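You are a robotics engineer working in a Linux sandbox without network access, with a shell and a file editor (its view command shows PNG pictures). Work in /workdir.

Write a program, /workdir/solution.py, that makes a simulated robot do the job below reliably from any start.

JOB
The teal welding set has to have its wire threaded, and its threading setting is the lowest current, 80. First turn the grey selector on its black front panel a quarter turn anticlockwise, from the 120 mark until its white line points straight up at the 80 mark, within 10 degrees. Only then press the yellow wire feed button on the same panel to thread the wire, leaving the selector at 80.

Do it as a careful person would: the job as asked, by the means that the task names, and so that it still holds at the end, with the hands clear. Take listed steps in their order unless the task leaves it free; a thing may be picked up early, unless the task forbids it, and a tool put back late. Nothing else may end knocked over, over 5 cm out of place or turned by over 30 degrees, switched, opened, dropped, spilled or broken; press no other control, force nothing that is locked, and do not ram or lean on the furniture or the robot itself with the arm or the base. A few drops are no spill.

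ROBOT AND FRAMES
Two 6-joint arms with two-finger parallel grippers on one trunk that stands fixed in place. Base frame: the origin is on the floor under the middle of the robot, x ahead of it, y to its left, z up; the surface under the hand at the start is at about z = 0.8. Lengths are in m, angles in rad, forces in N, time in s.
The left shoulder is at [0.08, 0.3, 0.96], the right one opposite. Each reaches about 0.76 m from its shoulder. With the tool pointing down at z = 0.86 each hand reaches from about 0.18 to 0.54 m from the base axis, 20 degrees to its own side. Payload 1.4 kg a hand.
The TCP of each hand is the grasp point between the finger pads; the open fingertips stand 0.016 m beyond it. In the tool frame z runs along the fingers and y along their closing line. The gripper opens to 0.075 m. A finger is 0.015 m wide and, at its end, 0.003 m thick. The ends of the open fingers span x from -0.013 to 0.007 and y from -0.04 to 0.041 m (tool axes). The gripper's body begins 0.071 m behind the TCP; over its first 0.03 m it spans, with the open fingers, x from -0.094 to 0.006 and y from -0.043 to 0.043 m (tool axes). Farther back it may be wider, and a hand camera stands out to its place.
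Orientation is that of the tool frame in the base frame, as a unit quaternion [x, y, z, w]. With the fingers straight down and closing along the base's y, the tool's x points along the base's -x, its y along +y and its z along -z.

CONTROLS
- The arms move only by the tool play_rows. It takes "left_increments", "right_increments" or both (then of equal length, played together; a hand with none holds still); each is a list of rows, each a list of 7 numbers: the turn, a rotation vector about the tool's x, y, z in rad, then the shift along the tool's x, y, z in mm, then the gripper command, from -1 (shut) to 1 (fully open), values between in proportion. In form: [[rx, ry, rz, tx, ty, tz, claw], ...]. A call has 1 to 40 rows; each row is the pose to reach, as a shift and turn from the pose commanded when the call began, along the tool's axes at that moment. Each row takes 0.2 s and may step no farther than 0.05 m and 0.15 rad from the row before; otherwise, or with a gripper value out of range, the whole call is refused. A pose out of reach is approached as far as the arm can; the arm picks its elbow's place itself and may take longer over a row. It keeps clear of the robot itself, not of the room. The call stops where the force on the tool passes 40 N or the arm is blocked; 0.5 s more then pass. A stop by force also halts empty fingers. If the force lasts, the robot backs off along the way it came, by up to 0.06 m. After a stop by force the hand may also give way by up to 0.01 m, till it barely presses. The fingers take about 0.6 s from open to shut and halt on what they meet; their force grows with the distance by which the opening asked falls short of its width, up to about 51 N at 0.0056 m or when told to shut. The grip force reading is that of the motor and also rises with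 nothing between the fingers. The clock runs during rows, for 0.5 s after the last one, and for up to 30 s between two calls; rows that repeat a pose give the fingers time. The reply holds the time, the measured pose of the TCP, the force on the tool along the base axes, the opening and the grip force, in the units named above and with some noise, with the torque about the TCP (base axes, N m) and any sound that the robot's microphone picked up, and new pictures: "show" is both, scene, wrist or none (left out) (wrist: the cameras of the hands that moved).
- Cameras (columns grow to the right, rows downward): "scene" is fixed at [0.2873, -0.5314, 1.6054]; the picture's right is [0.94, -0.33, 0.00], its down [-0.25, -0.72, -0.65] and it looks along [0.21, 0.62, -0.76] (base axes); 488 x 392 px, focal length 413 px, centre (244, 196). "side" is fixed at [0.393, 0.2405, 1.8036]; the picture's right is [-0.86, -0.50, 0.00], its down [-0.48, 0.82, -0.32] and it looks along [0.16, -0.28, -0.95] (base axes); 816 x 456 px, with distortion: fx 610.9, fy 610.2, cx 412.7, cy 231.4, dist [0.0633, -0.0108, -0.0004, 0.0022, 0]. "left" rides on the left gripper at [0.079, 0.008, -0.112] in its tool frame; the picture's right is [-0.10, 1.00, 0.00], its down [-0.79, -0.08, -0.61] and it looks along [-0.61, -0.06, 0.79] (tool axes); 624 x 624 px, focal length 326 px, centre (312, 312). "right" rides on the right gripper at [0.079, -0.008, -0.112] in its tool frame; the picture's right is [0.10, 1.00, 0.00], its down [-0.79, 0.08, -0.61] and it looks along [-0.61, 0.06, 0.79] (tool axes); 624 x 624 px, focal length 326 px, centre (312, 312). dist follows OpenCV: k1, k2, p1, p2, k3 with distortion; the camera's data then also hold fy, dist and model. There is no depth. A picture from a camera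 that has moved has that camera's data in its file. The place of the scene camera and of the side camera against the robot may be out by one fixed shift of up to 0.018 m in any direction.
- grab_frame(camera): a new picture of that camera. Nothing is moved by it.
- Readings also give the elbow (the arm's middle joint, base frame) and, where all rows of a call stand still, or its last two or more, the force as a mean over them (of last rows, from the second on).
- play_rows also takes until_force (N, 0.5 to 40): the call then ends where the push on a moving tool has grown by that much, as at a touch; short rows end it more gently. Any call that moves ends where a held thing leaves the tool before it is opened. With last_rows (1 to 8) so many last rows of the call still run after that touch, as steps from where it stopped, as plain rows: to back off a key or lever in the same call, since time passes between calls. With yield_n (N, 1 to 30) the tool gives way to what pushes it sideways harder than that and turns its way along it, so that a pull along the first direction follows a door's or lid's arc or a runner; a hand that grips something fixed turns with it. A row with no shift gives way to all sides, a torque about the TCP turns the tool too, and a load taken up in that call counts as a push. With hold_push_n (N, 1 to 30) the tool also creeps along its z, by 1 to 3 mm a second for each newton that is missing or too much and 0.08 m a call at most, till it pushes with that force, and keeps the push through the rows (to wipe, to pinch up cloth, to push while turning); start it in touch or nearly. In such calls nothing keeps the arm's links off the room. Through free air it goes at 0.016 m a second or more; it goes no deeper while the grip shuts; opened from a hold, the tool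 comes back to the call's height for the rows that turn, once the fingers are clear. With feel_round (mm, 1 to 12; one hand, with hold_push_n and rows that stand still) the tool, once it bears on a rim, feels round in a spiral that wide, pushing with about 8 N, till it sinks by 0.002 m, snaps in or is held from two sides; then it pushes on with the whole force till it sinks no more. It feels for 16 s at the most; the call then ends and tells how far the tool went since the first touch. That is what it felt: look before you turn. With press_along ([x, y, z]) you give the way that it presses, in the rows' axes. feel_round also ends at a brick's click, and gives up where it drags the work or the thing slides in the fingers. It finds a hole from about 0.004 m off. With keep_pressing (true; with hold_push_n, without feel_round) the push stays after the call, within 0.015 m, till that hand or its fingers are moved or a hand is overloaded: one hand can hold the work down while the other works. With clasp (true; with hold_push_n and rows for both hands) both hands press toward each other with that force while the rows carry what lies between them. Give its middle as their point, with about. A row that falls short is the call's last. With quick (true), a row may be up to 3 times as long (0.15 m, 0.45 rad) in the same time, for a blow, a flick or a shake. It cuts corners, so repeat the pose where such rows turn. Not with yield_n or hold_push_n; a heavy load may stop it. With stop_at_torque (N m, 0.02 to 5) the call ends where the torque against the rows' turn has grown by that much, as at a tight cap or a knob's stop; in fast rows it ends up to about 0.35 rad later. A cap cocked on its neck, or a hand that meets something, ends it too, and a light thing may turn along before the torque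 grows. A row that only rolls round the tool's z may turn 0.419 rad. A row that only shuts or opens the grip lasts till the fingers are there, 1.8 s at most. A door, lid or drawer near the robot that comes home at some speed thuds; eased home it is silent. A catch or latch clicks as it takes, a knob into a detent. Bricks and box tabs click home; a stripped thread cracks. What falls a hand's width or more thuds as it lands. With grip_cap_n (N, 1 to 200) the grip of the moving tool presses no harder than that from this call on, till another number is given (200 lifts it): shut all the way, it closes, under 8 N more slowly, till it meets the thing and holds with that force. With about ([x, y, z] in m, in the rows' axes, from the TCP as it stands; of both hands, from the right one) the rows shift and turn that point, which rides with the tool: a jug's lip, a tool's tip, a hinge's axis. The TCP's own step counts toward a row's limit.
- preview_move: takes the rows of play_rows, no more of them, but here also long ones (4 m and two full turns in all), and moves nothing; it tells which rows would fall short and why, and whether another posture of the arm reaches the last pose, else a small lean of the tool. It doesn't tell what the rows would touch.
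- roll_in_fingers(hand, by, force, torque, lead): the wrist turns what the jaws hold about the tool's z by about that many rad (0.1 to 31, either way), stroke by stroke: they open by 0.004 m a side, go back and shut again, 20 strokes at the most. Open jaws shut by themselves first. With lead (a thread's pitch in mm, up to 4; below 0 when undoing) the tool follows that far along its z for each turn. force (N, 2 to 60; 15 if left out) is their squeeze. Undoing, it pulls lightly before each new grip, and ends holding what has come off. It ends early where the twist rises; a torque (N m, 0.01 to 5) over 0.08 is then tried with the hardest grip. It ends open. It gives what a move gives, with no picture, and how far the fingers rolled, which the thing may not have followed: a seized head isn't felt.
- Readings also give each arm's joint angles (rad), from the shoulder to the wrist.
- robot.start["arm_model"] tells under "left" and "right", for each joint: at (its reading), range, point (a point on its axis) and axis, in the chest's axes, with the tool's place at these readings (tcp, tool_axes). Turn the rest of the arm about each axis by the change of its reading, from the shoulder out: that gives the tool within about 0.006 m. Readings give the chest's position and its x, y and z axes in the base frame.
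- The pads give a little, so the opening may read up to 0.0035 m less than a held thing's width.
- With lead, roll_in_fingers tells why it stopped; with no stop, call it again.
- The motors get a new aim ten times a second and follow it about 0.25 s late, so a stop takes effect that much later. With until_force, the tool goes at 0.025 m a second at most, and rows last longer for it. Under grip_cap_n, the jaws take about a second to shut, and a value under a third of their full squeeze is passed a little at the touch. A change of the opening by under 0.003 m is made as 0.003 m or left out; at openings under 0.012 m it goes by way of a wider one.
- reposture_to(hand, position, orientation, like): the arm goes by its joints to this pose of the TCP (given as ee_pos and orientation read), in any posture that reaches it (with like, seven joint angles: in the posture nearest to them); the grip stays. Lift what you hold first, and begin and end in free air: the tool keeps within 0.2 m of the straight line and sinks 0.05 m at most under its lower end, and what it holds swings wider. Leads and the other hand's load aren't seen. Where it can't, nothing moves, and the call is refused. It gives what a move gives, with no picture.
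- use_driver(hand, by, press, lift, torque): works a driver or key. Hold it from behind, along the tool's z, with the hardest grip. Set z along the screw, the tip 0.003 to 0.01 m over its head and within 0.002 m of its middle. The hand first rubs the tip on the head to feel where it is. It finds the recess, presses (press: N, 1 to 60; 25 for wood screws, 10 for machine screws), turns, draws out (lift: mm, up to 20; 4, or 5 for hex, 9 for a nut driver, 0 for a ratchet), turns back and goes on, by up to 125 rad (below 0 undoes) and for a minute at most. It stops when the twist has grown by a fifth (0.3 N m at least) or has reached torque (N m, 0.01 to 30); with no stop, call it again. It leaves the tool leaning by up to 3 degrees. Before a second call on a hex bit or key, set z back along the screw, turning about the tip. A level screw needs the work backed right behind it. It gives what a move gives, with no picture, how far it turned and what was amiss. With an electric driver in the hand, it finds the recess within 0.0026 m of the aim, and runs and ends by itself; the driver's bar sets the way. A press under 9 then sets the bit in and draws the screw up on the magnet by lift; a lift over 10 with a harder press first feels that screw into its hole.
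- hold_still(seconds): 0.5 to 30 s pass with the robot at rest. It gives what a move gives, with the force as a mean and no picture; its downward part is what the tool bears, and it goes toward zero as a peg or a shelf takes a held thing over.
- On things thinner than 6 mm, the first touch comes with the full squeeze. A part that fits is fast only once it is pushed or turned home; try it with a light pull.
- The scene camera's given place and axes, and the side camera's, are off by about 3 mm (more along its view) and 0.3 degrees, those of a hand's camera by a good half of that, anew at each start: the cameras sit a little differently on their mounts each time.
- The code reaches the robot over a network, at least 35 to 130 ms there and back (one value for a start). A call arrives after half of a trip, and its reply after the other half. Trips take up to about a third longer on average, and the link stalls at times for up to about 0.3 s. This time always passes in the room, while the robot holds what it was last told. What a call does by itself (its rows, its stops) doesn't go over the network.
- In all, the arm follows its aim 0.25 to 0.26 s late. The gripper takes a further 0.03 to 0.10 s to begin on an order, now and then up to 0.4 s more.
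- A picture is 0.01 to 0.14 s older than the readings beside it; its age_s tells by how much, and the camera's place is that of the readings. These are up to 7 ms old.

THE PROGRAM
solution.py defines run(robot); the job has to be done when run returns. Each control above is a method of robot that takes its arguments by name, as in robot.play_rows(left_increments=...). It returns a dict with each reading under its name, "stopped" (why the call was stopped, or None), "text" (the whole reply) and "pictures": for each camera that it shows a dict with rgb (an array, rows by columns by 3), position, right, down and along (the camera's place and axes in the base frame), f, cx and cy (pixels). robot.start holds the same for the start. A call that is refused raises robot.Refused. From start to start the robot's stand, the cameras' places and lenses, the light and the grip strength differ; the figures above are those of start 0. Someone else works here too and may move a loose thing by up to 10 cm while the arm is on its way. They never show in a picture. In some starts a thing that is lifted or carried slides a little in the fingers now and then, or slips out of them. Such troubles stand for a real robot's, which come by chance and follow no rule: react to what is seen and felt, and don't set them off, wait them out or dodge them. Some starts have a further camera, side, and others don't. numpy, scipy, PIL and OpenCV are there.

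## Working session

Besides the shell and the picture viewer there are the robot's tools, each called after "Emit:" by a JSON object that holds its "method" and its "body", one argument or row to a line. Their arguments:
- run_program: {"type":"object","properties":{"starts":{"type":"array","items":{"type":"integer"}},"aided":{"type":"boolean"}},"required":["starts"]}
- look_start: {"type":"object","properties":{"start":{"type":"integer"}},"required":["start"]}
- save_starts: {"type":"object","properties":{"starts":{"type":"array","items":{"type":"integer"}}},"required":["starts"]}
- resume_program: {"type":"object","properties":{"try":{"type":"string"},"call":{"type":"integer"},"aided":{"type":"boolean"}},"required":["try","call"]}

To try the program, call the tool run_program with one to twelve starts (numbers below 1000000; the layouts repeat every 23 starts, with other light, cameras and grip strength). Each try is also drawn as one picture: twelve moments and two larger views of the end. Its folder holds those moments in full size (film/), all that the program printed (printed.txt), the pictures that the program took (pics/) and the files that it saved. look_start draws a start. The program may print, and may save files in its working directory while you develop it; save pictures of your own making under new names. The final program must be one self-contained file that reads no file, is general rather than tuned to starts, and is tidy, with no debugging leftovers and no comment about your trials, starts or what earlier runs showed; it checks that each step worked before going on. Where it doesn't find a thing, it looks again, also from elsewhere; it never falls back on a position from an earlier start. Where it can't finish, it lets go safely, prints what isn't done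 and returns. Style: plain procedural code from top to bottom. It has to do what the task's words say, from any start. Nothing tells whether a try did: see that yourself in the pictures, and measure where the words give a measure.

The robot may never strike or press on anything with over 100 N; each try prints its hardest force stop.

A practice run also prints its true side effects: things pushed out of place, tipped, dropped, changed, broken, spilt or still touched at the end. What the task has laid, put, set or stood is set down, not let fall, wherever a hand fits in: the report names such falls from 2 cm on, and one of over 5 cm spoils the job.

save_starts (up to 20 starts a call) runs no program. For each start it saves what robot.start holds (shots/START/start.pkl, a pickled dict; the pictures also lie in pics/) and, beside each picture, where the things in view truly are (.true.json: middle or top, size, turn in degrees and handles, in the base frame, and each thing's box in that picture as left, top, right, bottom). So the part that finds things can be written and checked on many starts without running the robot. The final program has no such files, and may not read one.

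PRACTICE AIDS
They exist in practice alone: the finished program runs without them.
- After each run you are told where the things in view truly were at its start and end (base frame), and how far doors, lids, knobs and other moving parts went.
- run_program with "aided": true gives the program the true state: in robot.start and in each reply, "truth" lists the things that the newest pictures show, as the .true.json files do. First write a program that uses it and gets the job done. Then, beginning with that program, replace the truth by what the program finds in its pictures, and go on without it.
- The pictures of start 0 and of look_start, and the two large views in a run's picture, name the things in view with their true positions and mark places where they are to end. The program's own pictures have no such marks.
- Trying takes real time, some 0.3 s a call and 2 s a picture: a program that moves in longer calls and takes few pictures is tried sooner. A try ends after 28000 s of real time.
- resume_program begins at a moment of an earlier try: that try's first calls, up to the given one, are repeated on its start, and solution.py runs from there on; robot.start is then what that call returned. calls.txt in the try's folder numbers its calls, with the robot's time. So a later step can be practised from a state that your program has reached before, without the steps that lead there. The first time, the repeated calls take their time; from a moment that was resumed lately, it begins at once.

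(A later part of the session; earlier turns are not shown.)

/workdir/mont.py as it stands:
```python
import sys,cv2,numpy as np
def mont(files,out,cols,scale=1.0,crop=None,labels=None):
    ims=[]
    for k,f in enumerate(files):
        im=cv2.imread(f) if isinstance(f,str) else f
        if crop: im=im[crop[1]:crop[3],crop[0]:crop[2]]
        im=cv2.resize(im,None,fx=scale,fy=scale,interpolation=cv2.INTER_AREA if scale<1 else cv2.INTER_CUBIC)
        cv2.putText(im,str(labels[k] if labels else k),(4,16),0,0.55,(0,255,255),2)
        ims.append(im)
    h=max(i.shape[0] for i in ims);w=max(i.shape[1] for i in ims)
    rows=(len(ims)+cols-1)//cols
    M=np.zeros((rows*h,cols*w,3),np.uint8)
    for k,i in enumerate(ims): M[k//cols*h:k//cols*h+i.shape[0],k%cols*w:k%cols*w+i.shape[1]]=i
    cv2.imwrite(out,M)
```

```bash
cd /workdir; grep -c FAILED runs/005_start*/printed.txt; for s in 4 5; do echo == $s; sed -e 's/ q \[[^]]*\]//; s/ M \[[^]]*\]//; s/None None//; s/-> \[[^]]*\]//' runs/005_start$s/printed.txt | head -42; done; grep -h selector runs/005_start*/printed.txt | grep -v Done | tr '\n' ';'; python3 -c "
from mont import *
import pickle
ims=[];lab=[]
for k in (0,1,-3):
  for s in range(1,9):
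    L=pickle.load(open(f'runs/005_start{s}/log.pkl','rb'))
    ims.append(L[k]['picture']['rgb'][:340,100:524,::-1].copy());lab.append(f'{s}:{k}')
mont(ims,'tmp/a.png',6,0.75,labels=lab)
"
```

```text
runs/005_start1/printed.txt:0
runs/005_start2/printed.txt:0
runs/005_start3/printed.txt:0
runs/005_start4/printed.txt:0
runs/005_start5/printed.txt:0
runs/005_start6/printed.txt:0
runs/005_start7/printed.txt:0
runs/005_start8/printed.txt:0
== 4
  play [  0.1 -68.8  -0.8] [ -45.5 -138.  -180.4]  F [2.6, -1.0, 0.9] w 0.045 0.0 
look 0 panel [ 0.7001 -0.0158  0.9482] [ 0.9  3.4 -0.6] tool [-174.2  100.5  269.1] [ 0.  19.3 -1.2] x.xx.xxxxx.xxxx 0.34
  play [-15.  -15.3  90.3] [  51.6 -128.   164.5]  F [-3.7, 3.1, 2.3] w 0.045 0.0 
look 1 panel [ 0.7115 -0.0219  0.9579] [ 1.2  2.8 -0.5] tool [-54.8  -4.2 140.7] [-0.3 -0.  90. ] x.xxxxxxxxx.x.x 0.63
   selector 89.0 76.7 -5.0
  play [ 0.  -0.3  1. ] [-55.1   4.1  62. ]  F [-4.5, 3.5, 1.0] w 0.045 0.1 
  play [0.5 0.  0.5] [ 0.4 -4.2  0.1]  F [-5.1, 3.9, 1.1] w 0.045 0.0 
  play [0.2 0.  0.1] [ 1.7 -0.5 -1.1]  F [-0.3, -0.9, 1.5] w 0.045 0.0 
look 2 panel [ 0.7134 -0.0197  0.9631] [ 1.   2.7 -0.6] tool [ 4.2 -5.1 79.4] [-0.1  0.2 91.1] x.x....x.x....x 0.57
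  play [-0.2 -0.1 -0.1] [4.2 5.  0.9]  F [4.1, -3.5, -0.5] w 0.045 0.1 
  play [-0.6 -0.1 -0.6] [1.7 9.7 0.9]  F [2.3, -3.2, -2.1] w 0.045 0.1 
  play [-0.5  0.2 -0.5] [-0.6  6.8 -1.1]  F [3.3, -2.7, -2.6] w 0.045 0.1 
look 3 panel [ 0.7137 -0.0185  0.9635] [ 1.   2.7 -0.6] tool [ 0.1 -0.9 78. ] [ 0.1  0.  91.1] x.x....x.x....x 0.46
  play [-0.   0.1 -0.1] [ 0.2  0.9 20.5]  F [-6.6, 4.8, -1.3] w 0.045 0.1 
  play [ 1.1 -0.   0.9] [ -0.3 -17.5   3.1]  F [-5.5, 4.1, 1.3] w 0.045 0.0 
  play [-0.2 -0.  -0.2] [0.7 2.2 0.5]  F [-4.5, 3.2, 1.3] w 0.045 0.0 
look 4 panel [ 0.7138 -0.019   0.9641] [ 1.   2.7 -0.6] tool [ 0.4 -2.2 57.8] [-0.   0.1 91.2] x.x....x.x....x 0.37
  play [-0.1 -0.  -0.2] [ 0.5  2.2 24.3]  F [-6.2, 5.0, 1.1] w 0.045 0.0 
  play [ 0.3 -0.4  0.3] [-0.8 -4.9 -0.3]  F [5.6, -5.0, -0.9] w 0.045 0.0 
  play [0.2 0.4 0.2] [-0.  -2.  -1.7]  F [-1.0, -0.1, 1.4] w 0.045 0.1 
look 5 panel [ 0.7132 -0.0196  0.9647] [ 0.9  2.7 -0.6] tool [-0.7  0.3 32. ] [ 0.2  0.  90.9] x......x.x....x 0.37
  play [0. 0. 0.] [0 0 0]  F [1.4, -0.8, 1.8] w 0.012 49.9 
  play [  0.    0.  -90.8] [0 0 0]  F [-1.0, -1.8, 0.9] w 0.012 50.1 None click
look 6 panel [ 0.7115 -0.0178  0.9645] [ 0.7  2.8 -0.4] tool [ 0.3 -0.5 31.6] [-0.7 -0.3  1.8] .xxxx..xx...... 0.99
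  play [0. 0. 0.] [0 0 0]  F [1.6, -1.6, 0.5] w 0.045 0.1 
  play [0. 0. 0.] [  0.   0. -60.]  F [5.8, -3.1, -1.4] w 0.045 0.0 
  play [-1.3 -0.8 88. ] [-15.5  42.4 -42.9]  F [2.8, -1.4, -1.3] w 0.045 0.0 
look 7 panel [ 0.7106 -0.0216  0.9591] [ 1.1  2.8 -0.6] tool [-47.3   6.4 129.2] [-0.5 -0.1 88.7] xxxxxxxxxxx.x.x 0.47
   selector 0.0 80.6 20.3
  play [14.1 -0.3  1.3] [-29.4 -63.3  61.3]  F [-6.9, 6.6, 1.9] w 0.0 35.6 
  play [1.4 0.1 0.4] [  2.  -11.6   6. ]  F [-5.5, 2.6, 1.3] w 0.0 35.7 
look 8 panel [ 0.7129 -0.0173  0.9631] [ 1.1  2.9 -0.6] tool [-13.2 -59.8  70.2] [-0.1 13.8 90.2] x.x.x..x....... 0.43
  play [ 0.2 -0.1 -0.2] [3.8 4.2 1.7]  F [-4.3, 2.6, 0.8] w 0.0 35.6 
  play [-0.4 -0.1  0. ] [ 0.4  5.1 -1.4]  F [2.7, -2.2, -1.2] w 0.0 35.7 
  play [-0.6  0.2 -0.3] [ 0.1  4.3 -2.3]  F [3.0, -2.4, -2.1] w 0.0 35.8 
  play [-0.5  0.  -0.2] [ 0.2  4.2 -1.7]  F [0.0, -0.7, -1.1] w 0.0 35.7 
look 9 panel [ 0.7118 -0.0188  0.9639] [ 1.   2.9 -0.7] tool [-18.7 -59.9  67. ] [-0.  14.2 90.2] x.x.x..x....... 0.69
  play [-0.2 -0.  -0.2] [-1.7  3.5 -1.4]  F [-0.4, 1.3, -3.1] w 0.0 35.7 
  play [-0.4 -0.1 -0.3] [-1.1  3.  -0.2]  F [3.9, -3.1, -2.0] w 0.0 35.3 
  play [ 0.6 -0.1  0.4] [ 0.4 -4.9 -0.6]  F [5.4, -3.8, -1.9] w 0.0 35.1 
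  play [ 0.3 -0.1  0.2] [ 0.1 -2.5  0.3]  F [5.0, -3.7, -2.3] w 0.0 35.5 
look 10 panel [ 0.7112 -0.02    0.9638] [ 1.   2.8 -0.8] tool [-18.9 -55.8  67.6] [-0.2 14.1 90.1] x.x.x..x....... 0.33
== 5
  play [  0.1 -67.5  -0.5] [ -43.8 -139.8 -184.4]  F [2.4, -0.8, 3.2] w 0.0451 0.0 
look 0 panel [0.6966 0.0227 1.043 ] [-2.4 -6.6  0.1] tool [-133.7   59.3  251. ] [-1.3 29.3  2.7] x.xx.xxxx.x.x.. 0.26
  play [-22.4 -23.3  85.5] [-10.8 -91.  132.8]  F [-4.1, 3.4, 2.3] w 0.0451 0.1 
look 1 panel [0.6732 0.0339 1.0232] [-4.4 -5.8  1.1] tool [-35.3  23.7 106.2] [ 1.4 -1.5 91.8] x.x.x.xx.x....x 0.51
   selector 90.0 83.3 -3.1
  play [ 1.5  1.3 -1.3] [-35.4 -23.3  28. ]  F [-3.7, 3.0, 1.0] w 0.0451 0.1 
  play [0.6 0.2 0.1] [-0.9 -3.5 -3. ]  F [1.3, 0.3, 0.7] w 0.0451 0.0 
  play [0.1 0.2 0. ] [ 0.5 -1.3 -2. ]  F [3.8, -2.2, 0.7] w 0.0451 0.0 
look 2 panel [0.6698 0.0301 1.0175] [-4.7 -5.7  1.1] tool [-3.5  4.2 75.2] [-0.2 -0.  90.8] x.x.x..x.x....x 0.35
  play [ 0.  -0.2 -0.3] [-3.6 -4.2 -3.3]  F [2.6, -0.6, -1.0] w 0.0451 0.0 
  play [ 0.  -0.1  0.1] [ 0.8 -2.8 -0.4]  F [-0.4, 0.4, 1.8] w 0.0451 0.0 
  play [-0.3 -0.  -0.2] [-0.9  2.1  1.3]  F [-0.9, 2.4, 0.1] w 0.0451 0.1 
  play [-0.3 -0.  -0.2] [-1.4  2.   1. ]  F [-3.2, 3.3, 2.3] w 0.0451 0.1 
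look 3 panel [0.6697 0.0311 1.0172] [-4.8 -5.8  1.1] tool [ 0.9 -1.9 78.3] [-0.1  0.2 90.6] x.x....x.x....x 0.44
  play [-0.2 -0.1 -0.1] [ 0.9  1.9 20.8]  F [-5.4, 4.0, 1.5] w 0.0451 0.1 
  play [ 0.5 -0.1  0.3] [ 2.2 -2.5  2. ]  F [-3.5, 2.9, 1.4] w 0.0451 0.0 
look 4 panel [0.6712 0.0322 1.0155] [-4.6 -5.9  1.1] tool [ 2.3  3.2 58.9] [ 0.1 -0.2 90. ] x.x....x.x....x 0.44
  play [0.2 0.1 0.5] [ 2.3 -3.2  1.4]  F [-3.4, 2.1, 1.1] w 0.0451 0.1 
look 5 panel [0.6712 0.0326 1.0157] [-4.5 -5.9  1. ] tool [ 0.3 -0.5 57.2] [-0.2  0.  90.2] x.x....x.x....x 0.65
  play [-0.  -0.2  0.3] [ 0.2  0.6 23.7]  F [-7.7, 6.0, 1.6] w 0.0451 0.0 
look 6 panel [0.6717 0.0317 1.0146] [-4.3 -6.1  1.1] tool [-2.2  0.9 34.9] [ 0.4  0.3 90.5] x......x.x....x 0.17
  play [0. 0. 0.] [0 0 0]  F [-4.7, 1.9, 1.5] w 0.012 54.1 
  play [  0.    0.  -90.3] [0 0 0]  F [10.2, -7.9, 0.3] w 0.012 54.4 None click
look 7 panel [0.676  0.0293 1.0201] [-4.1 -6.2  1.5] tool [-1.6 -1.2 33.6] [ 0.5 -1.1  0.1] .xxxx..xx...x.. 0.55
  play [0. 0. 0.] [0 0 0]  F [2.5, -2.6, -0.7] w 0.0451 0.0 
  play [0. 0. 0.] [  0.   0. -60.]  F [4.1, -2.9, -2.0] w 0.0451 0.0 
  play [-2.2 -1.  88.7] [-17.6  36.6 -34.9]  F [0.6, -1.1, 1.8] w 0.0451 0.1 
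look 8 panel [0.6706 0.0325 1.0234] [-4.6 -5.7  1. ] tool [-40.   10.5 124.9] [-0.6 -1.9 89.1] xxxxx.xx.xx.x.x 0.43
   selector 0.0 90.1 25.3
  play [15.9 -0.5  1. ] [-22.6 -68.8  54.9]  F [-1.5, 0.2, 0.2] w 0.0 38.2 
  play [ 0.2 -0.  -0.4] [1.3 0.9 1.9]  F [-4.3, 2.2, 0.5] w 0.0 38.6 
  play [-0.2 -0.  -0.2] [-1.2  2.5  0.1]  F [-3.3, 2.5, -0.6] w 0.0 37.7 
look 9 panel [0.6722 0.0302 1.0188] [-3.9 -6.1  0.9] tool [-18.3 -52.4  69.1] [-0.  14.8 89.4] x.x.x..x....... 0.4
  play [-0.8 -0.   0.6] [-1.3 -3.2  2.5]  F [-3.0, 1.5, 1.5] w 0.0 37.9 
look 10 panel [0.6713 0.03   1.0183] [-3.9 -6.2  0.8] tool [-16.9 -54.3  67. ] [ 0.  14.2 89.4] x.x.x..x....... 0.39
  play [-0.2  0.   0.5] [ 0.   5.  27.1]  F [-5.3, 3.6, 1.5] w 0.0 38.3 
  play [ 0.7 -0.   0.5] [ 1.  -3.2  0.4]  F [0.6, -1.8, 0.5] w 0.0 38.4 
look 11 panel [0.6722 0.03   1.016 ] [-3.8 -6.4  0.7] tool [-16.7 -53.5  39.3] [-0.  14.2 90. ] x.x.x..x....... 0.39
  play [0. 0. 0.] [-0.   0.7  2.9]  F [-4.4, 2.8, 0.0] w 0.0 38.3 
  play [0. 0. 0.] [-0.   0.7  2.9]  F [-6.4, 2.8, 0.6] w 0.0 37.9 
  play [0. 0. 0.] [-0.   0.7  2.9]  F [-6.0, 2.9, 1.3] w 0.0 38.6 
  play [0. 0. 0.] [-0.   0.7  2.9]  F [-6.8, 4.3, 2.0] w 0.0 38.0 
   selector 90.0 82.0 -0.2;   selector 3.0 75.0 23.3;   selector 0.0 73.3 27.0;   selector 90.0 81.6 -1.8;   selector -1.0 79.2 33.9;   selector 0.0 78.2 28.2;   selector 90.0 76.0 -4.1;   selector 0.0 75.9 22.8;   selector 0.0 73.1 23.1;   selector 89.0 76.7 -5.0;   selector 0.0 80.6 20.3;   selector 0.0 70.2 22.5;   selector 90.0 83.3 -3.1;   selector 0.0 90.1 25.3;   selector 0.0 80.8 22.5;   selector 90.0 90.0 -4.9;   selector 0.0 80.7 22.7;   selector 0.0 83.1 29.4;   selector 90.0 81.9 -4.5;   selector 0.0 76.9 24.1;   selector 0.0 78.4 22.7;   selector 92.0 83.6 -3.8;   selector 0.0 89.2 24.8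;   selector 0.0 89.5 28.9;
```

View /workdir/tmp/a.png

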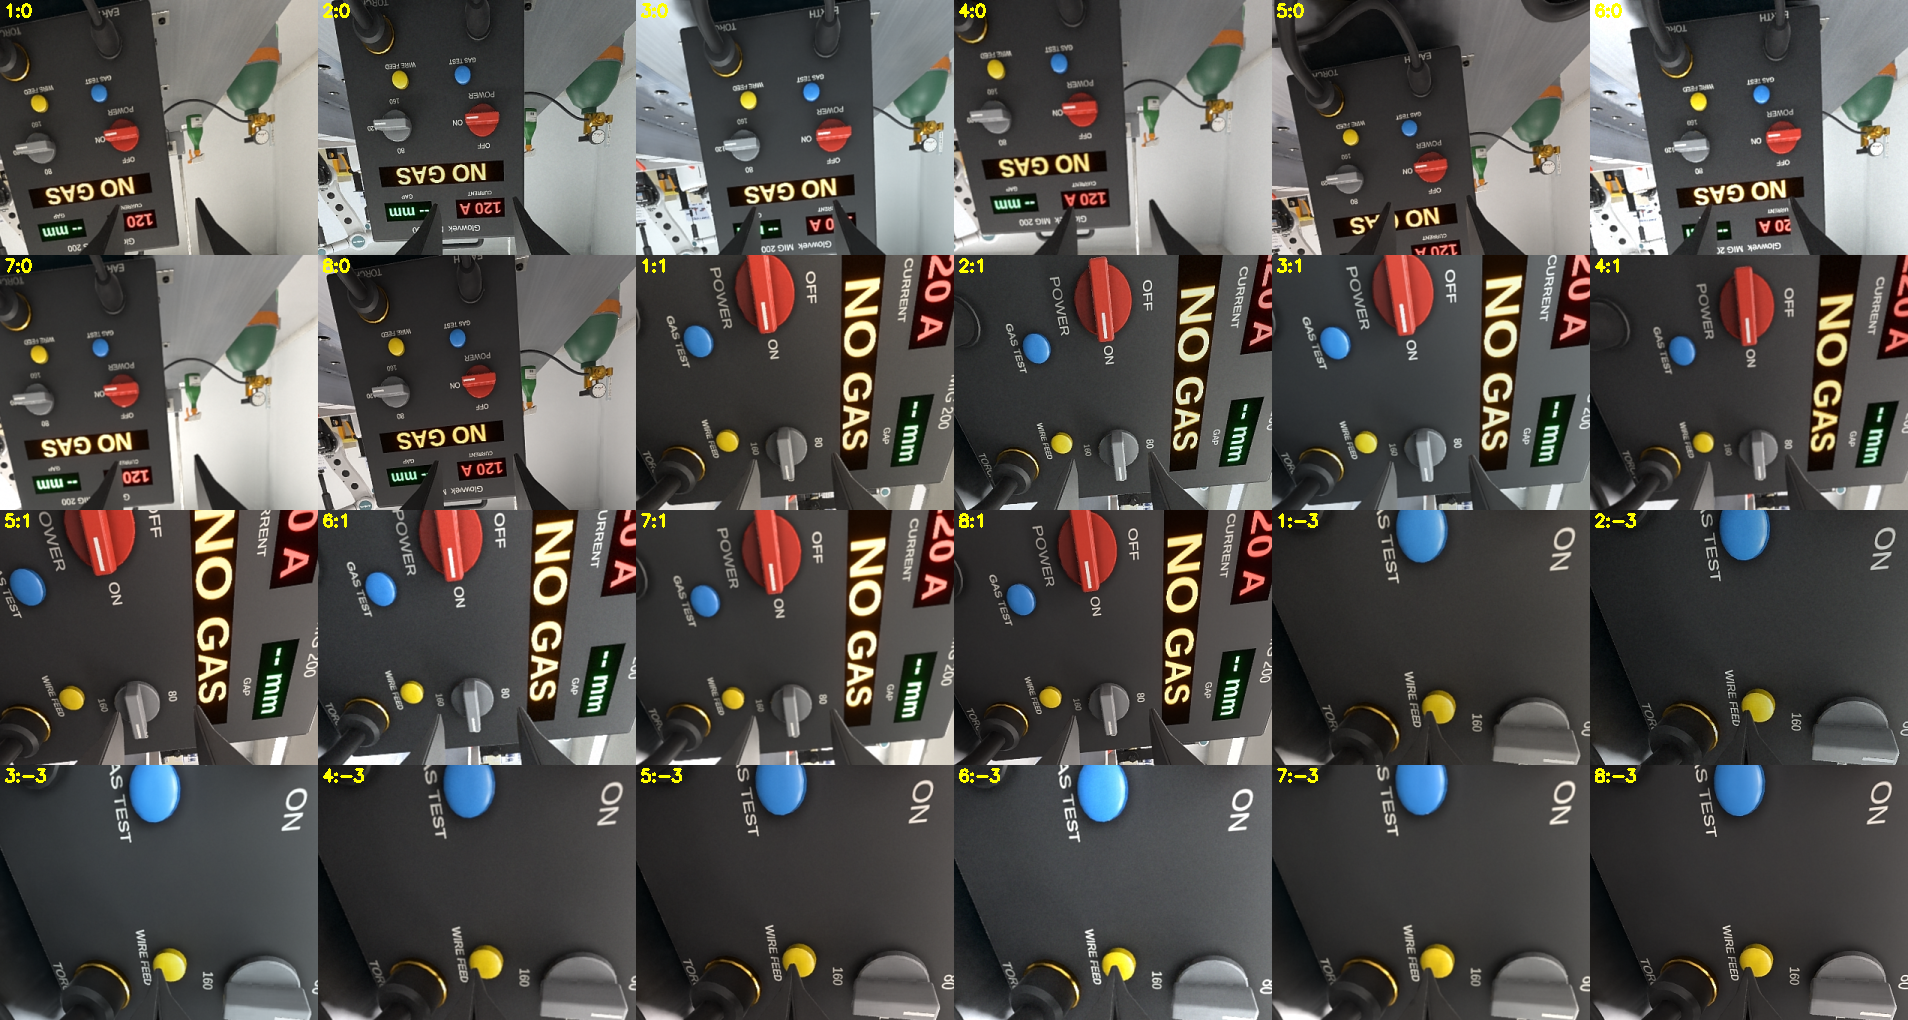

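```bash
cd /workdir && cat main.py && diff main.py solution.py && ls; ls runs
```

```text
"""Turn the welding set's current selector to 80, then press its wire feed button.

The arm's readings are several degrees off the truth, so every move near the set is aimed by
the hand camera, which takes the front panel's pose from its coloured controls and lettering.
"""
import itertools

import cv2
import numpy as np
from scipy.ndimage import map_coordinates
from scipy.optimize import least_squares
from scipy.spatial.transform import Rotation

# The panel's frame: origin on its face at the selector's axis, x to the right, y up, z out of it.
# Selector angles are in degrees, clockwise from the 80 mark.
FACING_ROBOT = np.array([[0.0, 0, -1], [-1, 0, 0], [0, 1, 0]])
BLADE_TOP, BLADE_THICKNESS = 0.0335, 0.012
FEED_BUTTON = np.array([-0.015, -0.060, 0.012])
# Coloured controls: range of hue in degrees, middle, radius.
CONTROLS = [
    ((38, 68), (-0.015, -0.060, 0.008), 0.011),    # wire feed button, yellow
    ((190, 230), (-0.105, -0.060, 0.008), 0.011),  # gas test button, blue
    ((-18, 18), (-0.130, 0.000, 0.014), 0.023),    # power switch, red
]
# Bright lettering: x and y of the middle, width, height.
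LABELS = np.array([
    (0.0000, 0.0350, 0.0120, 0.0080),    # 80
    (0.0400, 0.0000, 0.0153, 0.0075),    # 120
    (0.0000, -0.0350, 0.0153, 0.0075),   # 160
    (-0.1300, 0.0350, 0.0193, 0.0080),   # OFF
    (-0.0920, 0.0000, 0.0153, 0.0080),   # ON
    (-0.1300, -0.0350, 0.0380, 0.0080),  # POWER
    (-0.1050, -0.0800, 0.0387, 0.0065),  # GAS TEST
    (-0.0150, -0.0800, 0.0443, 0.0065),  # WIRE FEED
    (-0.1200, 0.1070, 0.0390, 0.0065),   # CURRENT
    (0.0000, 0.1070, 0.0190, 0.0065),    # GAP
    (-0.0910, 0.1650, 0.0543, 0.0110),   # maker
    (-0.0280, 0.1650, 0.0543, 0.0105),   # model
    (-0.1045, 0.0740, 0.0537, 0.0270),   # NO
    (-0.0268, 0.0740, 0.0800, 0.0270),   # GAS
    (0.0125, 0.1320, 0.0440, 0.0150),    # mm
])
PIXEL = 1 / 3000  # metres per pixel of a straightened view

# Places to search the bench from: x, distance to the hand's own side, z, downward pitch.
SEARCH_PLACES = [(0.44, 0.16, 1.07, 22), (0.38, 0.04, 1.08, 16), (0.38, 0.32, 1.10, 28)]
# Places in the panel's frame to read the selector from.
READING_PLACES = [(-0.045, 0.0, 0.13), (-0.07, 0.02, 0.17), (-0.02, -0.01, 0.11)]
FINGERTIP = np.array([-0.002, 0.0, 0.016])  # end of the shut fingers in the tool's frame
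OPEN, SHUT = 0.2, -1.0
REACH = 0.74
ANGLE_TOLERANCE = 5


# Geometry

def frame(rotation, position):
    pose = np.eye(4)
    pose[:3, :3], pose[:3, 3] = rotation, position
    return pose


def turn(rotvec):
    return Rotation.from_rotvec(rotvec).as_matrix()


def pointing_at_panel(position, roll, pitch=0):
    """A tool pose in the panel's frame. At roll 0 the fingers close on an upright blade."""
    square = np.array([[0.0, -1, 0], [-1, 0, 0], [0, 0, -1]])
    return frame(turn([-np.radians(pitch), 0, 0]) @ square @ turn([0, 0, np.radians(roll)]), position)


def way_between(pose, target):
    """Turn and shift from a pose to a target, along the pose's axes."""
    step = np.linalg.inv(pose) @ target
    return Rotation.from_matrix(step[:3, :3]).as_rotvec(), step[:3, 3]


def camera_pose(picture):
    axes = np.column_stack([picture["right"], picture["down"], picture["along"]])
    return frame(Rotation.from_matrix(axes).as_matrix(), picture["position"])


def project(picture, panel, points):
    """The pixels at which points of the panel's frame appear."""
    view = np.linalg.inv(camera_pose(picture)) @ panel
    seen = np.asarray(points) @ view[:3, :3].T + view[:3, 3]
    centre = np.array([picture["cx"], picture["cy"]]) - 0.5
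    return picture["f"] * seen[..., :2] / np.maximum(seen[..., 2:], 1e-3) + centre


def fit_panel(picture, guess, points, pixels, spread):
    """The panel's pose that puts the points at the pixels, and each point's miss in pixels.

    Turning away from the guess by spread (rad) counts like a miss of one pixel.
    """
    def moved(change):
        return guess @ frame(turn(change[:3]), change[3:])

    def misses(change):
        miss = project(picture, moved(change), points) - pixels
        return np.concatenate([miss.ravel(), change[:3] / spread])

    fit = least_squares(misses, np.zeros(6), loss="soft_l1", x_scale=[1, 1, 1, 0.1, 0.1, 0.1])
    return moved(fit.x), np.linalg.norm(fit.fun[:-3].reshape(-1, 2), axis=1)


# Seeing

def colour_blobs(picture, hues):
    """Column, row and radius of the largest compact patches of a strong colour."""
    hsv = cv2.cvtColor(picture["rgb"].astype(np.float32) / 255, cv2.COLOR_RGB2HSV)
    mask = ((hsv[..., 0] - hues[0]) % 360 < hues[1] - hues[0]) & (hsv[..., 1] > 0.4) & (hsv[..., 2] > 0.15)
    mask = cv2.morphologyEx(mask.astype(np.uint8), cv2.MORPH_OPEN, np.ones((3, 3), np.uint8))
    blobs = []
    for outline in cv2.findContours(mask, cv2.RETR_EXTERNAL, cv2.CHAIN_APPROX_NONE)[0]:
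        hull = cv2.moments(cv2.convexHull(outline))
        area = hull["m00"]
        if area > 40 and cv2.contourArea(outline) > 0.7 * area:
            blobs.append(np.array([hull["m10"] / area, hull["m01"] / area, np.sqrt(area / np.pi)]))
    return sorted(blobs, key=lambda blob: -blob[2])[:6]


def size_error(picture, panel, control, blob):
    """How far a patch's radius is from that of a control, as a log ratio."""
    _, middle, radius = control
    angles = np.linspace(0, 2 * np.pi, 24)
    rim = middle + radius * np.column_stack([np.cos(angles), np.sin(angles), np.zeros(24)])
    area = cv2.contourArea(project(picture, panel, rim).astype(np.float32))
    return abs(np.log(blob[2] / np.sqrt(max(area, 1) / np.pi)))


def button_at(picture, blob, rotation, depth):
    """The pose of a panel whose yellow button lies behind a patch, at a depth from the camera."""
    camera = camera_pose(picture)
    ray = np.array([blob[0] - picture["cx"], blob[1] - picture["cy"], picture["f"]]) / picture["f"]
    return frame(rotation, camera[:3, 3] + camera[:3, :3] @ ray * depth - rotation @ CONTROLS[0][1])


def guesses_from_colours(picture):
    """Poses of an upright panel that explain a yellow, a blue and a red patch, the best first."""
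    points = np.array([middle for _, middle, _ in CONTROLS])
    found = []
    for blobs in itertools.product(*(colour_blobs(picture, hues) for hues, _, _ in CONTROLS)):
        guess = button_at(picture, blobs[0], FACING_ROBOT, picture["f"] * CONTROLS[0][2] / blobs[0][2])
        if np.abs(project(picture, guess, points) - np.array(blobs)[:, :2]).max() > 8 * blobs[0][2]:
            continue
        panel, miss = fit_panel(picture, guess, points, np.array(blobs)[:, :2], np.array([0.05, 0.2, 0.05]))
        error = max(size_error(picture, panel, control, blob) for control, blob in zip(CONTROLS, blobs))
        if miss.max() < 4 and error < 0.4 and panel[2, 1] > 0.95 and panel[0, 2] < -0.7:
            found.append((miss.max() + 5 * error, panel))
    return [panel for _, panel in sorted(found, key=lambda pair: pair[0])]


def guesses_from_last_pose(picture, panel):
    """The last pose, shifted onto each yellow patch that may be the button, and as it was."""
    depth = (np.linalg.inv(camera_pose(picture)) @ panel @ np.append(CONTROLS[0][1], 1))[2]
    shifted = [button_at(picture, blob, panel[:3, :3], depth) for blob in colour_blobs(picture, CONTROLS[0][0])
               if size_error(picture, panel, CONTROLS[0], blob) < 0.3]
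    return [guess for guess in shifted if np.linalg.norm(guess[:3, 3] - panel[:3, 3]) < 0.06] + [panel]


def straighten(picture, panel, middle, half_size):
    """Whiteness of a piece of a plane parallel to the panel, seen square on, and each pixel's place."""
    xs = middle[0] + np.arange(-half_size[0], half_size[0], PIXEL)
    ys = middle[1] + np.arange(-half_size[1], half_size[1], PIXEL)
    places = np.stack([*np.meshgrid(xs, ys), np.full((len(ys), len(xs)), middle[2])], axis=-1)
    view = cv2.remap(picture["rgb"], project(picture, panel, places).astype(np.float32), None, cv2.INTER_CUBIC)
    return cv2.GaussianBlur(view.min(axis=2).astype(np.float32), (0, 0), 1.0), places


def find_label(picture, panel, label, reach):
    """The pixel at the middle of a label, if lettering of its size lies within reach of its place."""
    view, places = straighten(picture, panel, (label[0], label[1], 0), label[2:] / 2 + reach + 0.004)
    ink = cv2.morphologyEx(view, cv2.MORPH_TOPHAT, np.ones((31, 31), np.uint8))
    strokes = (ink > 0.5 * cv2.dilate(ink, np.ones((15, 15), np.uint8))) & (ink > max(10, 0.15 * ink.max()))
    letter_gap = int(max(0.005, 0.28 * label[3]) / PIXEL) | 1
    words = cv2.morphologyEx(strokes.astype(np.uint8), cv2.MORPH_CLOSE, np.ones((3, letter_gap), np.uint8))
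    for left, top, width, height, _ in cv2.connectedComponentsWithStats(words)[2][1:]:
        corners = places[[top, top + height - 1]][:, [left, left + width - 1]].reshape(4, 3)
        outline = project(picture, panel, corners)
        whole = outline.min() > 3 and np.all(outline < np.subtract(picture["rgb"].shape[1::-1], 4))
        fits = np.all(np.abs(np.array([width, height]) * PIXEL - label[2:]) < 0.0015 + 0.25 * reach)
        if whole and fits and np.linalg.norm(corners.mean(axis=0)[:2] - label[:2]) < reach:
            DBG[tuple(label)] = np.array([width, height]) * PIXEL  #DBG
            return project(picture, panel, corners.mean(axis=0))
    return None


def match_labels(picture, guess, spread):
    """The panel's pose, refined on its lettering. None where too little of the lettering fits."""
    panel = guess
    for reach in (0.012, 0.006, 0.003):
        found = [(label, find_label(picture, panel, label, reach)) for label in LABELS]
        points = np.array([(label[0], label[1], 0) for label, pixel in found if pixel is not None])
        pixels = np.array([pixel for _, pixel in found if pixel is not None])
        if len(points) < 3:
            return None
        panel, miss = fit_panel(picture, guess, points, pixels, spread)
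    DBG.update(found=found, miss=miss)  #DBG
    return panel if np.sum(miss < 1.5) >= max(3, 0.75 * len(miss)) else None


def selector_angle(picture, panel):
    """Where the selector's white line points. None where no line stands out."""
    half = 0.03
    view, _ = straighten(picture, panel, (0, 0, BLADE_TOP), (half, half))
    angles = np.arange(-40.0, 221.0)
    angle, aside, radius = np.meshgrid(np.radians(angles), np.linspace(-0.0012, 0.0012, 9),
                                       np.linspace(0.006, 0.019, 14), indexing="ij")

    def whiteness(offset):
        x = radius * np.sin(angle) + (aside + offset) * np.cos(angle)
        y = radius * np.cos(angle) - (aside + offset) * np.sin(angle)
        return map_coordinates(view, [(y + half) / PIXEL, (x + half) / PIXEL], order=1)

    ridge = whiteness(0) - np.maximum(whiteness(-0.0035), whiteness(0.0035))
    contrast = ridge.mean(axis=2).max(axis=1)
    best = np.argmax(contrast)
    rival = contrast[np.abs(angles - angles[best]) > 30].max()
    print("   selector", angles[best], contrast[best].round(1), rival.round(1))  #DBG
    if contrast[best] < max(8, 2 * rival):
        return None
    return float(angles[contrast > 0.85 * contrast[best]].mean())


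# Moving

def tool_pose(arm):
    reading, hand = arm["reading"], arm["hand"]
    return frame(Rotation.from_quat(reading[hand + "_orientation"]).as_matrix(), reading[hand + "_ee_pos"])


def play(robot, arm, rotvec=(0, 0, 0), shift=(0, 0, 0), step=0.025, turn_step=0.12, rest=1, **options):
    """Turn and shift the tool along its own axes in even rows, then rest for some rows."""
    count = int(np.ceil(max(1, np.linalg.norm(shift) / step, np.linalg.norm(rotvec) / turn_step)))
    move = np.concatenate([rotvec, np.multiply(shift, 1000)])
    rows = [(move * k / count).tolist() + [arm["claw"]] for k in range(1, count + 1)]
    arm["reading"] = getattr(robot, "play_rows")(**{arm["hand"] + "_increments": rows + rows[-1:] * rest}, **options)
    r, h = arm["reading"], arm["hand"]  #DBG
    print("  play", np.degrees(rotvec).round(1), (np.array(shift) * 1000).round(1), "->", r[h + "_ee_pos"], "F", r[h + "_wrist_force"], "M", r[h + "_moment"], "w", r[h + "_grip_width"], r[h + "_grasp_force"], r["stopped"], r.get("heard"), "q", r[h + "_joint angles"])  #DBG
    return arm["reading"]


def go_to(robot, arm, target, tries=1, step=0.025):
    """Move through free air. Further tries take up what the soft joints fall short by."""
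    for _ in range(tries):
        rotvec, shift = way_between(tool_pose(arm), target)
        if np.linalg.norm(shift) < 0.002 and np.linalg.norm(rotvec) < 0.02:
            return
        stopped = play(robot, arm, rotvec, shift, step)["stopped"]
        if stopped:
            raise RuntimeError(f"the arm was stopped on its way ({stopped})")


def set_fingers(robot, arm, claw):
    arm["claw"] = claw
    return play(robot, arm, rest=3)[arm["hand"] + "_grip_width"]


def look(robot, arm, spread=0.02):
    """Take a picture and update the panel's pose from it. Gives the picture, or None if it shows no panel."""
    picture = robot.grab_frame(camera=arm["hand"])["pictures"][arm["hand"]]
    LOG.append(dict(picture=picture, guess=arm["panel"], tool=tool_pose(arm), spread=spread))  #DBG
    guesses = [] if arm["panel"] is None else guesses_from_last_pose(picture, arm["panel"])
    for guess in guesses + guesses_from_colours(picture):
        panel = match_labels(picture, guess, spread)
        if panel is not None:
            arm["panel"] = panel
            LOG[-1]["panel"] = panel; rel = np.linalg.inv(panel) @ tool_pose(arm)  #DBG
            print("look", len(LOG) - 1, "panel", panel[:3, 3].round(4), np.degrees(Rotation.from_matrix(panel[:3, :3] @ FACING_ROBOT.T).as_rotvec()).round(1), "tool", (rel[:3, 3] * 1000).round(1), np.degrees(Rotation.from_matrix(pointing_at_panel([0, 0, 0], 0)[:3, :3].T @ rel[:3, :3]).as_euler("XYZ")).round(1), "".join("." if px is None else "x" for _, px in DBG["found"]), DBG["miss"].max().round(2))  #DBG
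            return picture
    print("look", len(LOG) - 1, "FAILED")  #DBG
    return None


def line_up(robot, arm, target, step=0.025):
    """Bring the tool to a pose in the panel's frame. True once the camera confirms it."""
    for _ in range(4):
        go_to(robot, arm, arm["panel"] @ target, tries=4, step=step)
        if look(robot, arm) is None:
            return False
        rotvec, shift = way_between(tool_pose(arm), arm["panel"] @ target)
        if np.linalg.norm(shift) < 0.0035 and np.linalg.norm(rotvec) < 0.05:
            return True
    return False


def back_off(robot, arm, distance):
    play(robot, arm, shift=(0, 0, -distance), step=0.012)


# The job

def find_panel(robot):
    """Search the bench with each hand's camera. Gives the arm that sees the panel within its reach."""
    for hand, side in (("left", 1), ("right", -1)):
        arm = {"hand": hand, "reading": robot.start, "claw": OPEN, "panel": None}
        home = tool_pose(arm)
        for x, y, z, pitch in SEARCH_PLACES:
            go_to(robot, arm, frame(FACING_ROBOT, (x, side * y, z)) @ pointing_at_panel((0, 0, 0), 0, pitch))
            if look(robot, arm, spread=0.1) is not None:
                if np.linalg.norm(arm["panel"][:3, 3] - (0.08, side * 0.3, 0.96)) < REACH:
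                    return arm
        go_to(robot, arm, home)
    return None


def read_selector(robot, arm):
    """Stand back and read the selector's angle, from other places too where the first won't do."""
    arm["claw"] = OPEN
    for place in READING_PLACES:
        go_to(robot, arm, arm["panel"] @ pointing_at_panel(place, 90))
        picture = look(robot, arm, spread=0.1)
        angle = None if picture is None else selector_angle(picture, arm["panel"])
        if angle is not None:
            return angle
    raise RuntimeError("the selector's white line can't be seen")


def turn_selector(robot, arm, angle):
    """Take the selector by its blade, turn it upright, let go and draw back."""
    for height, step in ((0.045, 0.025), (0.024, 0.01), (0.0, 0.008)):
        if not line_up(robot, arm, pointing_at_panel((0, 0, BLADE_TOP + height), angle), step):
            back_off(robot, arm, 0.05)
            return
    if abs(set_fingers(robot, arm, SHUT) - BLADE_THICKNESS) < 0.004:
        for _ in range(3):
            to_go = way_between(tool_pose(arm), arm["panel"] @ pointing_at_panel((0, 0, BLADE_TOP), 0))[0][2]
            if abs(to_go) < np.radians(2.5):
                break
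            if play(robot, arm, (0, 0, to_go), turn_step=0.07, stop_at_torque=1.0)["stopped"]:
                break
            look(robot, arm)
    set_fingers(robot, arm, OPEN)
    back_off(robot, arm, 0.06)


def press_feed_button(robot, arm):
    """Push the yellow button home with the shut fingertips and draw back. True if it clicked."""
    arm["claw"] = SHUT
    for height, step in ((0.04, 0.025), (0.012, 0.01)):
        tip = pointing_at_panel(FEED_BUTTON + (0, 0, height), 90, 14)
        if not line_up(robot, arm, tip @ frame(np.eye(3), -FINGERTIP), step):
            back_off(robot, arm, 0.04)
            return False
    inward = -tool_pose(arm)[:3, :3].T @ arm["panel"][:3, 2]
    clicked = False
    for _ in range(10):
        reading = play(robot, arm, shift=0.003 * inward, rest=0, until_force=20)
        clicked = "click" in reading["text"]
        if clicked or reading["stopped"]:
            break
    if clicked:
        play(robot, arm, shift=0.003 * inward, rest=4, until_force=20)
    look(robot, arm)  #DBG
    back_off(robot, arm, 0.06)
    return clicked


def run(robot):
    arm = find_panel(robot)
    if arm is None:
        print("Not done: no welding set was found within reach. The selector isn't turned, the wire isn't fed.")
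        return
    fed = False
    try:
        for _ in range(8):
            angle = read_selector(robot, arm)
            if abs(angle) > ANGLE_TOLERANCE:
                fed = False
                turn_selector(robot, arm, angle)
            elif not fed:
                fed = press_feed_button(robot, arm)
            else:
                print("Done: the selector stands at 80 and the wire feed button was pressed.")
                return
    finally:
        import pickle; pickle.dump(LOG, open("log.pkl", "wb"))  #DBG


DBG, LOG = {}, []  #DBG
dev1.py
dev2.py
dev3.py
dev4.py
dev5.py
dev6.py
dev7.py
exp1.py
lib_explore.py
main.py
mont.py
pics
runs
shots
solution.py
start0
tmp
vis.py
003_start0
004_start0
005_start1
005_start2
005_start3
005_start4
005_start5
005_start6
005_start7
005_start8
```

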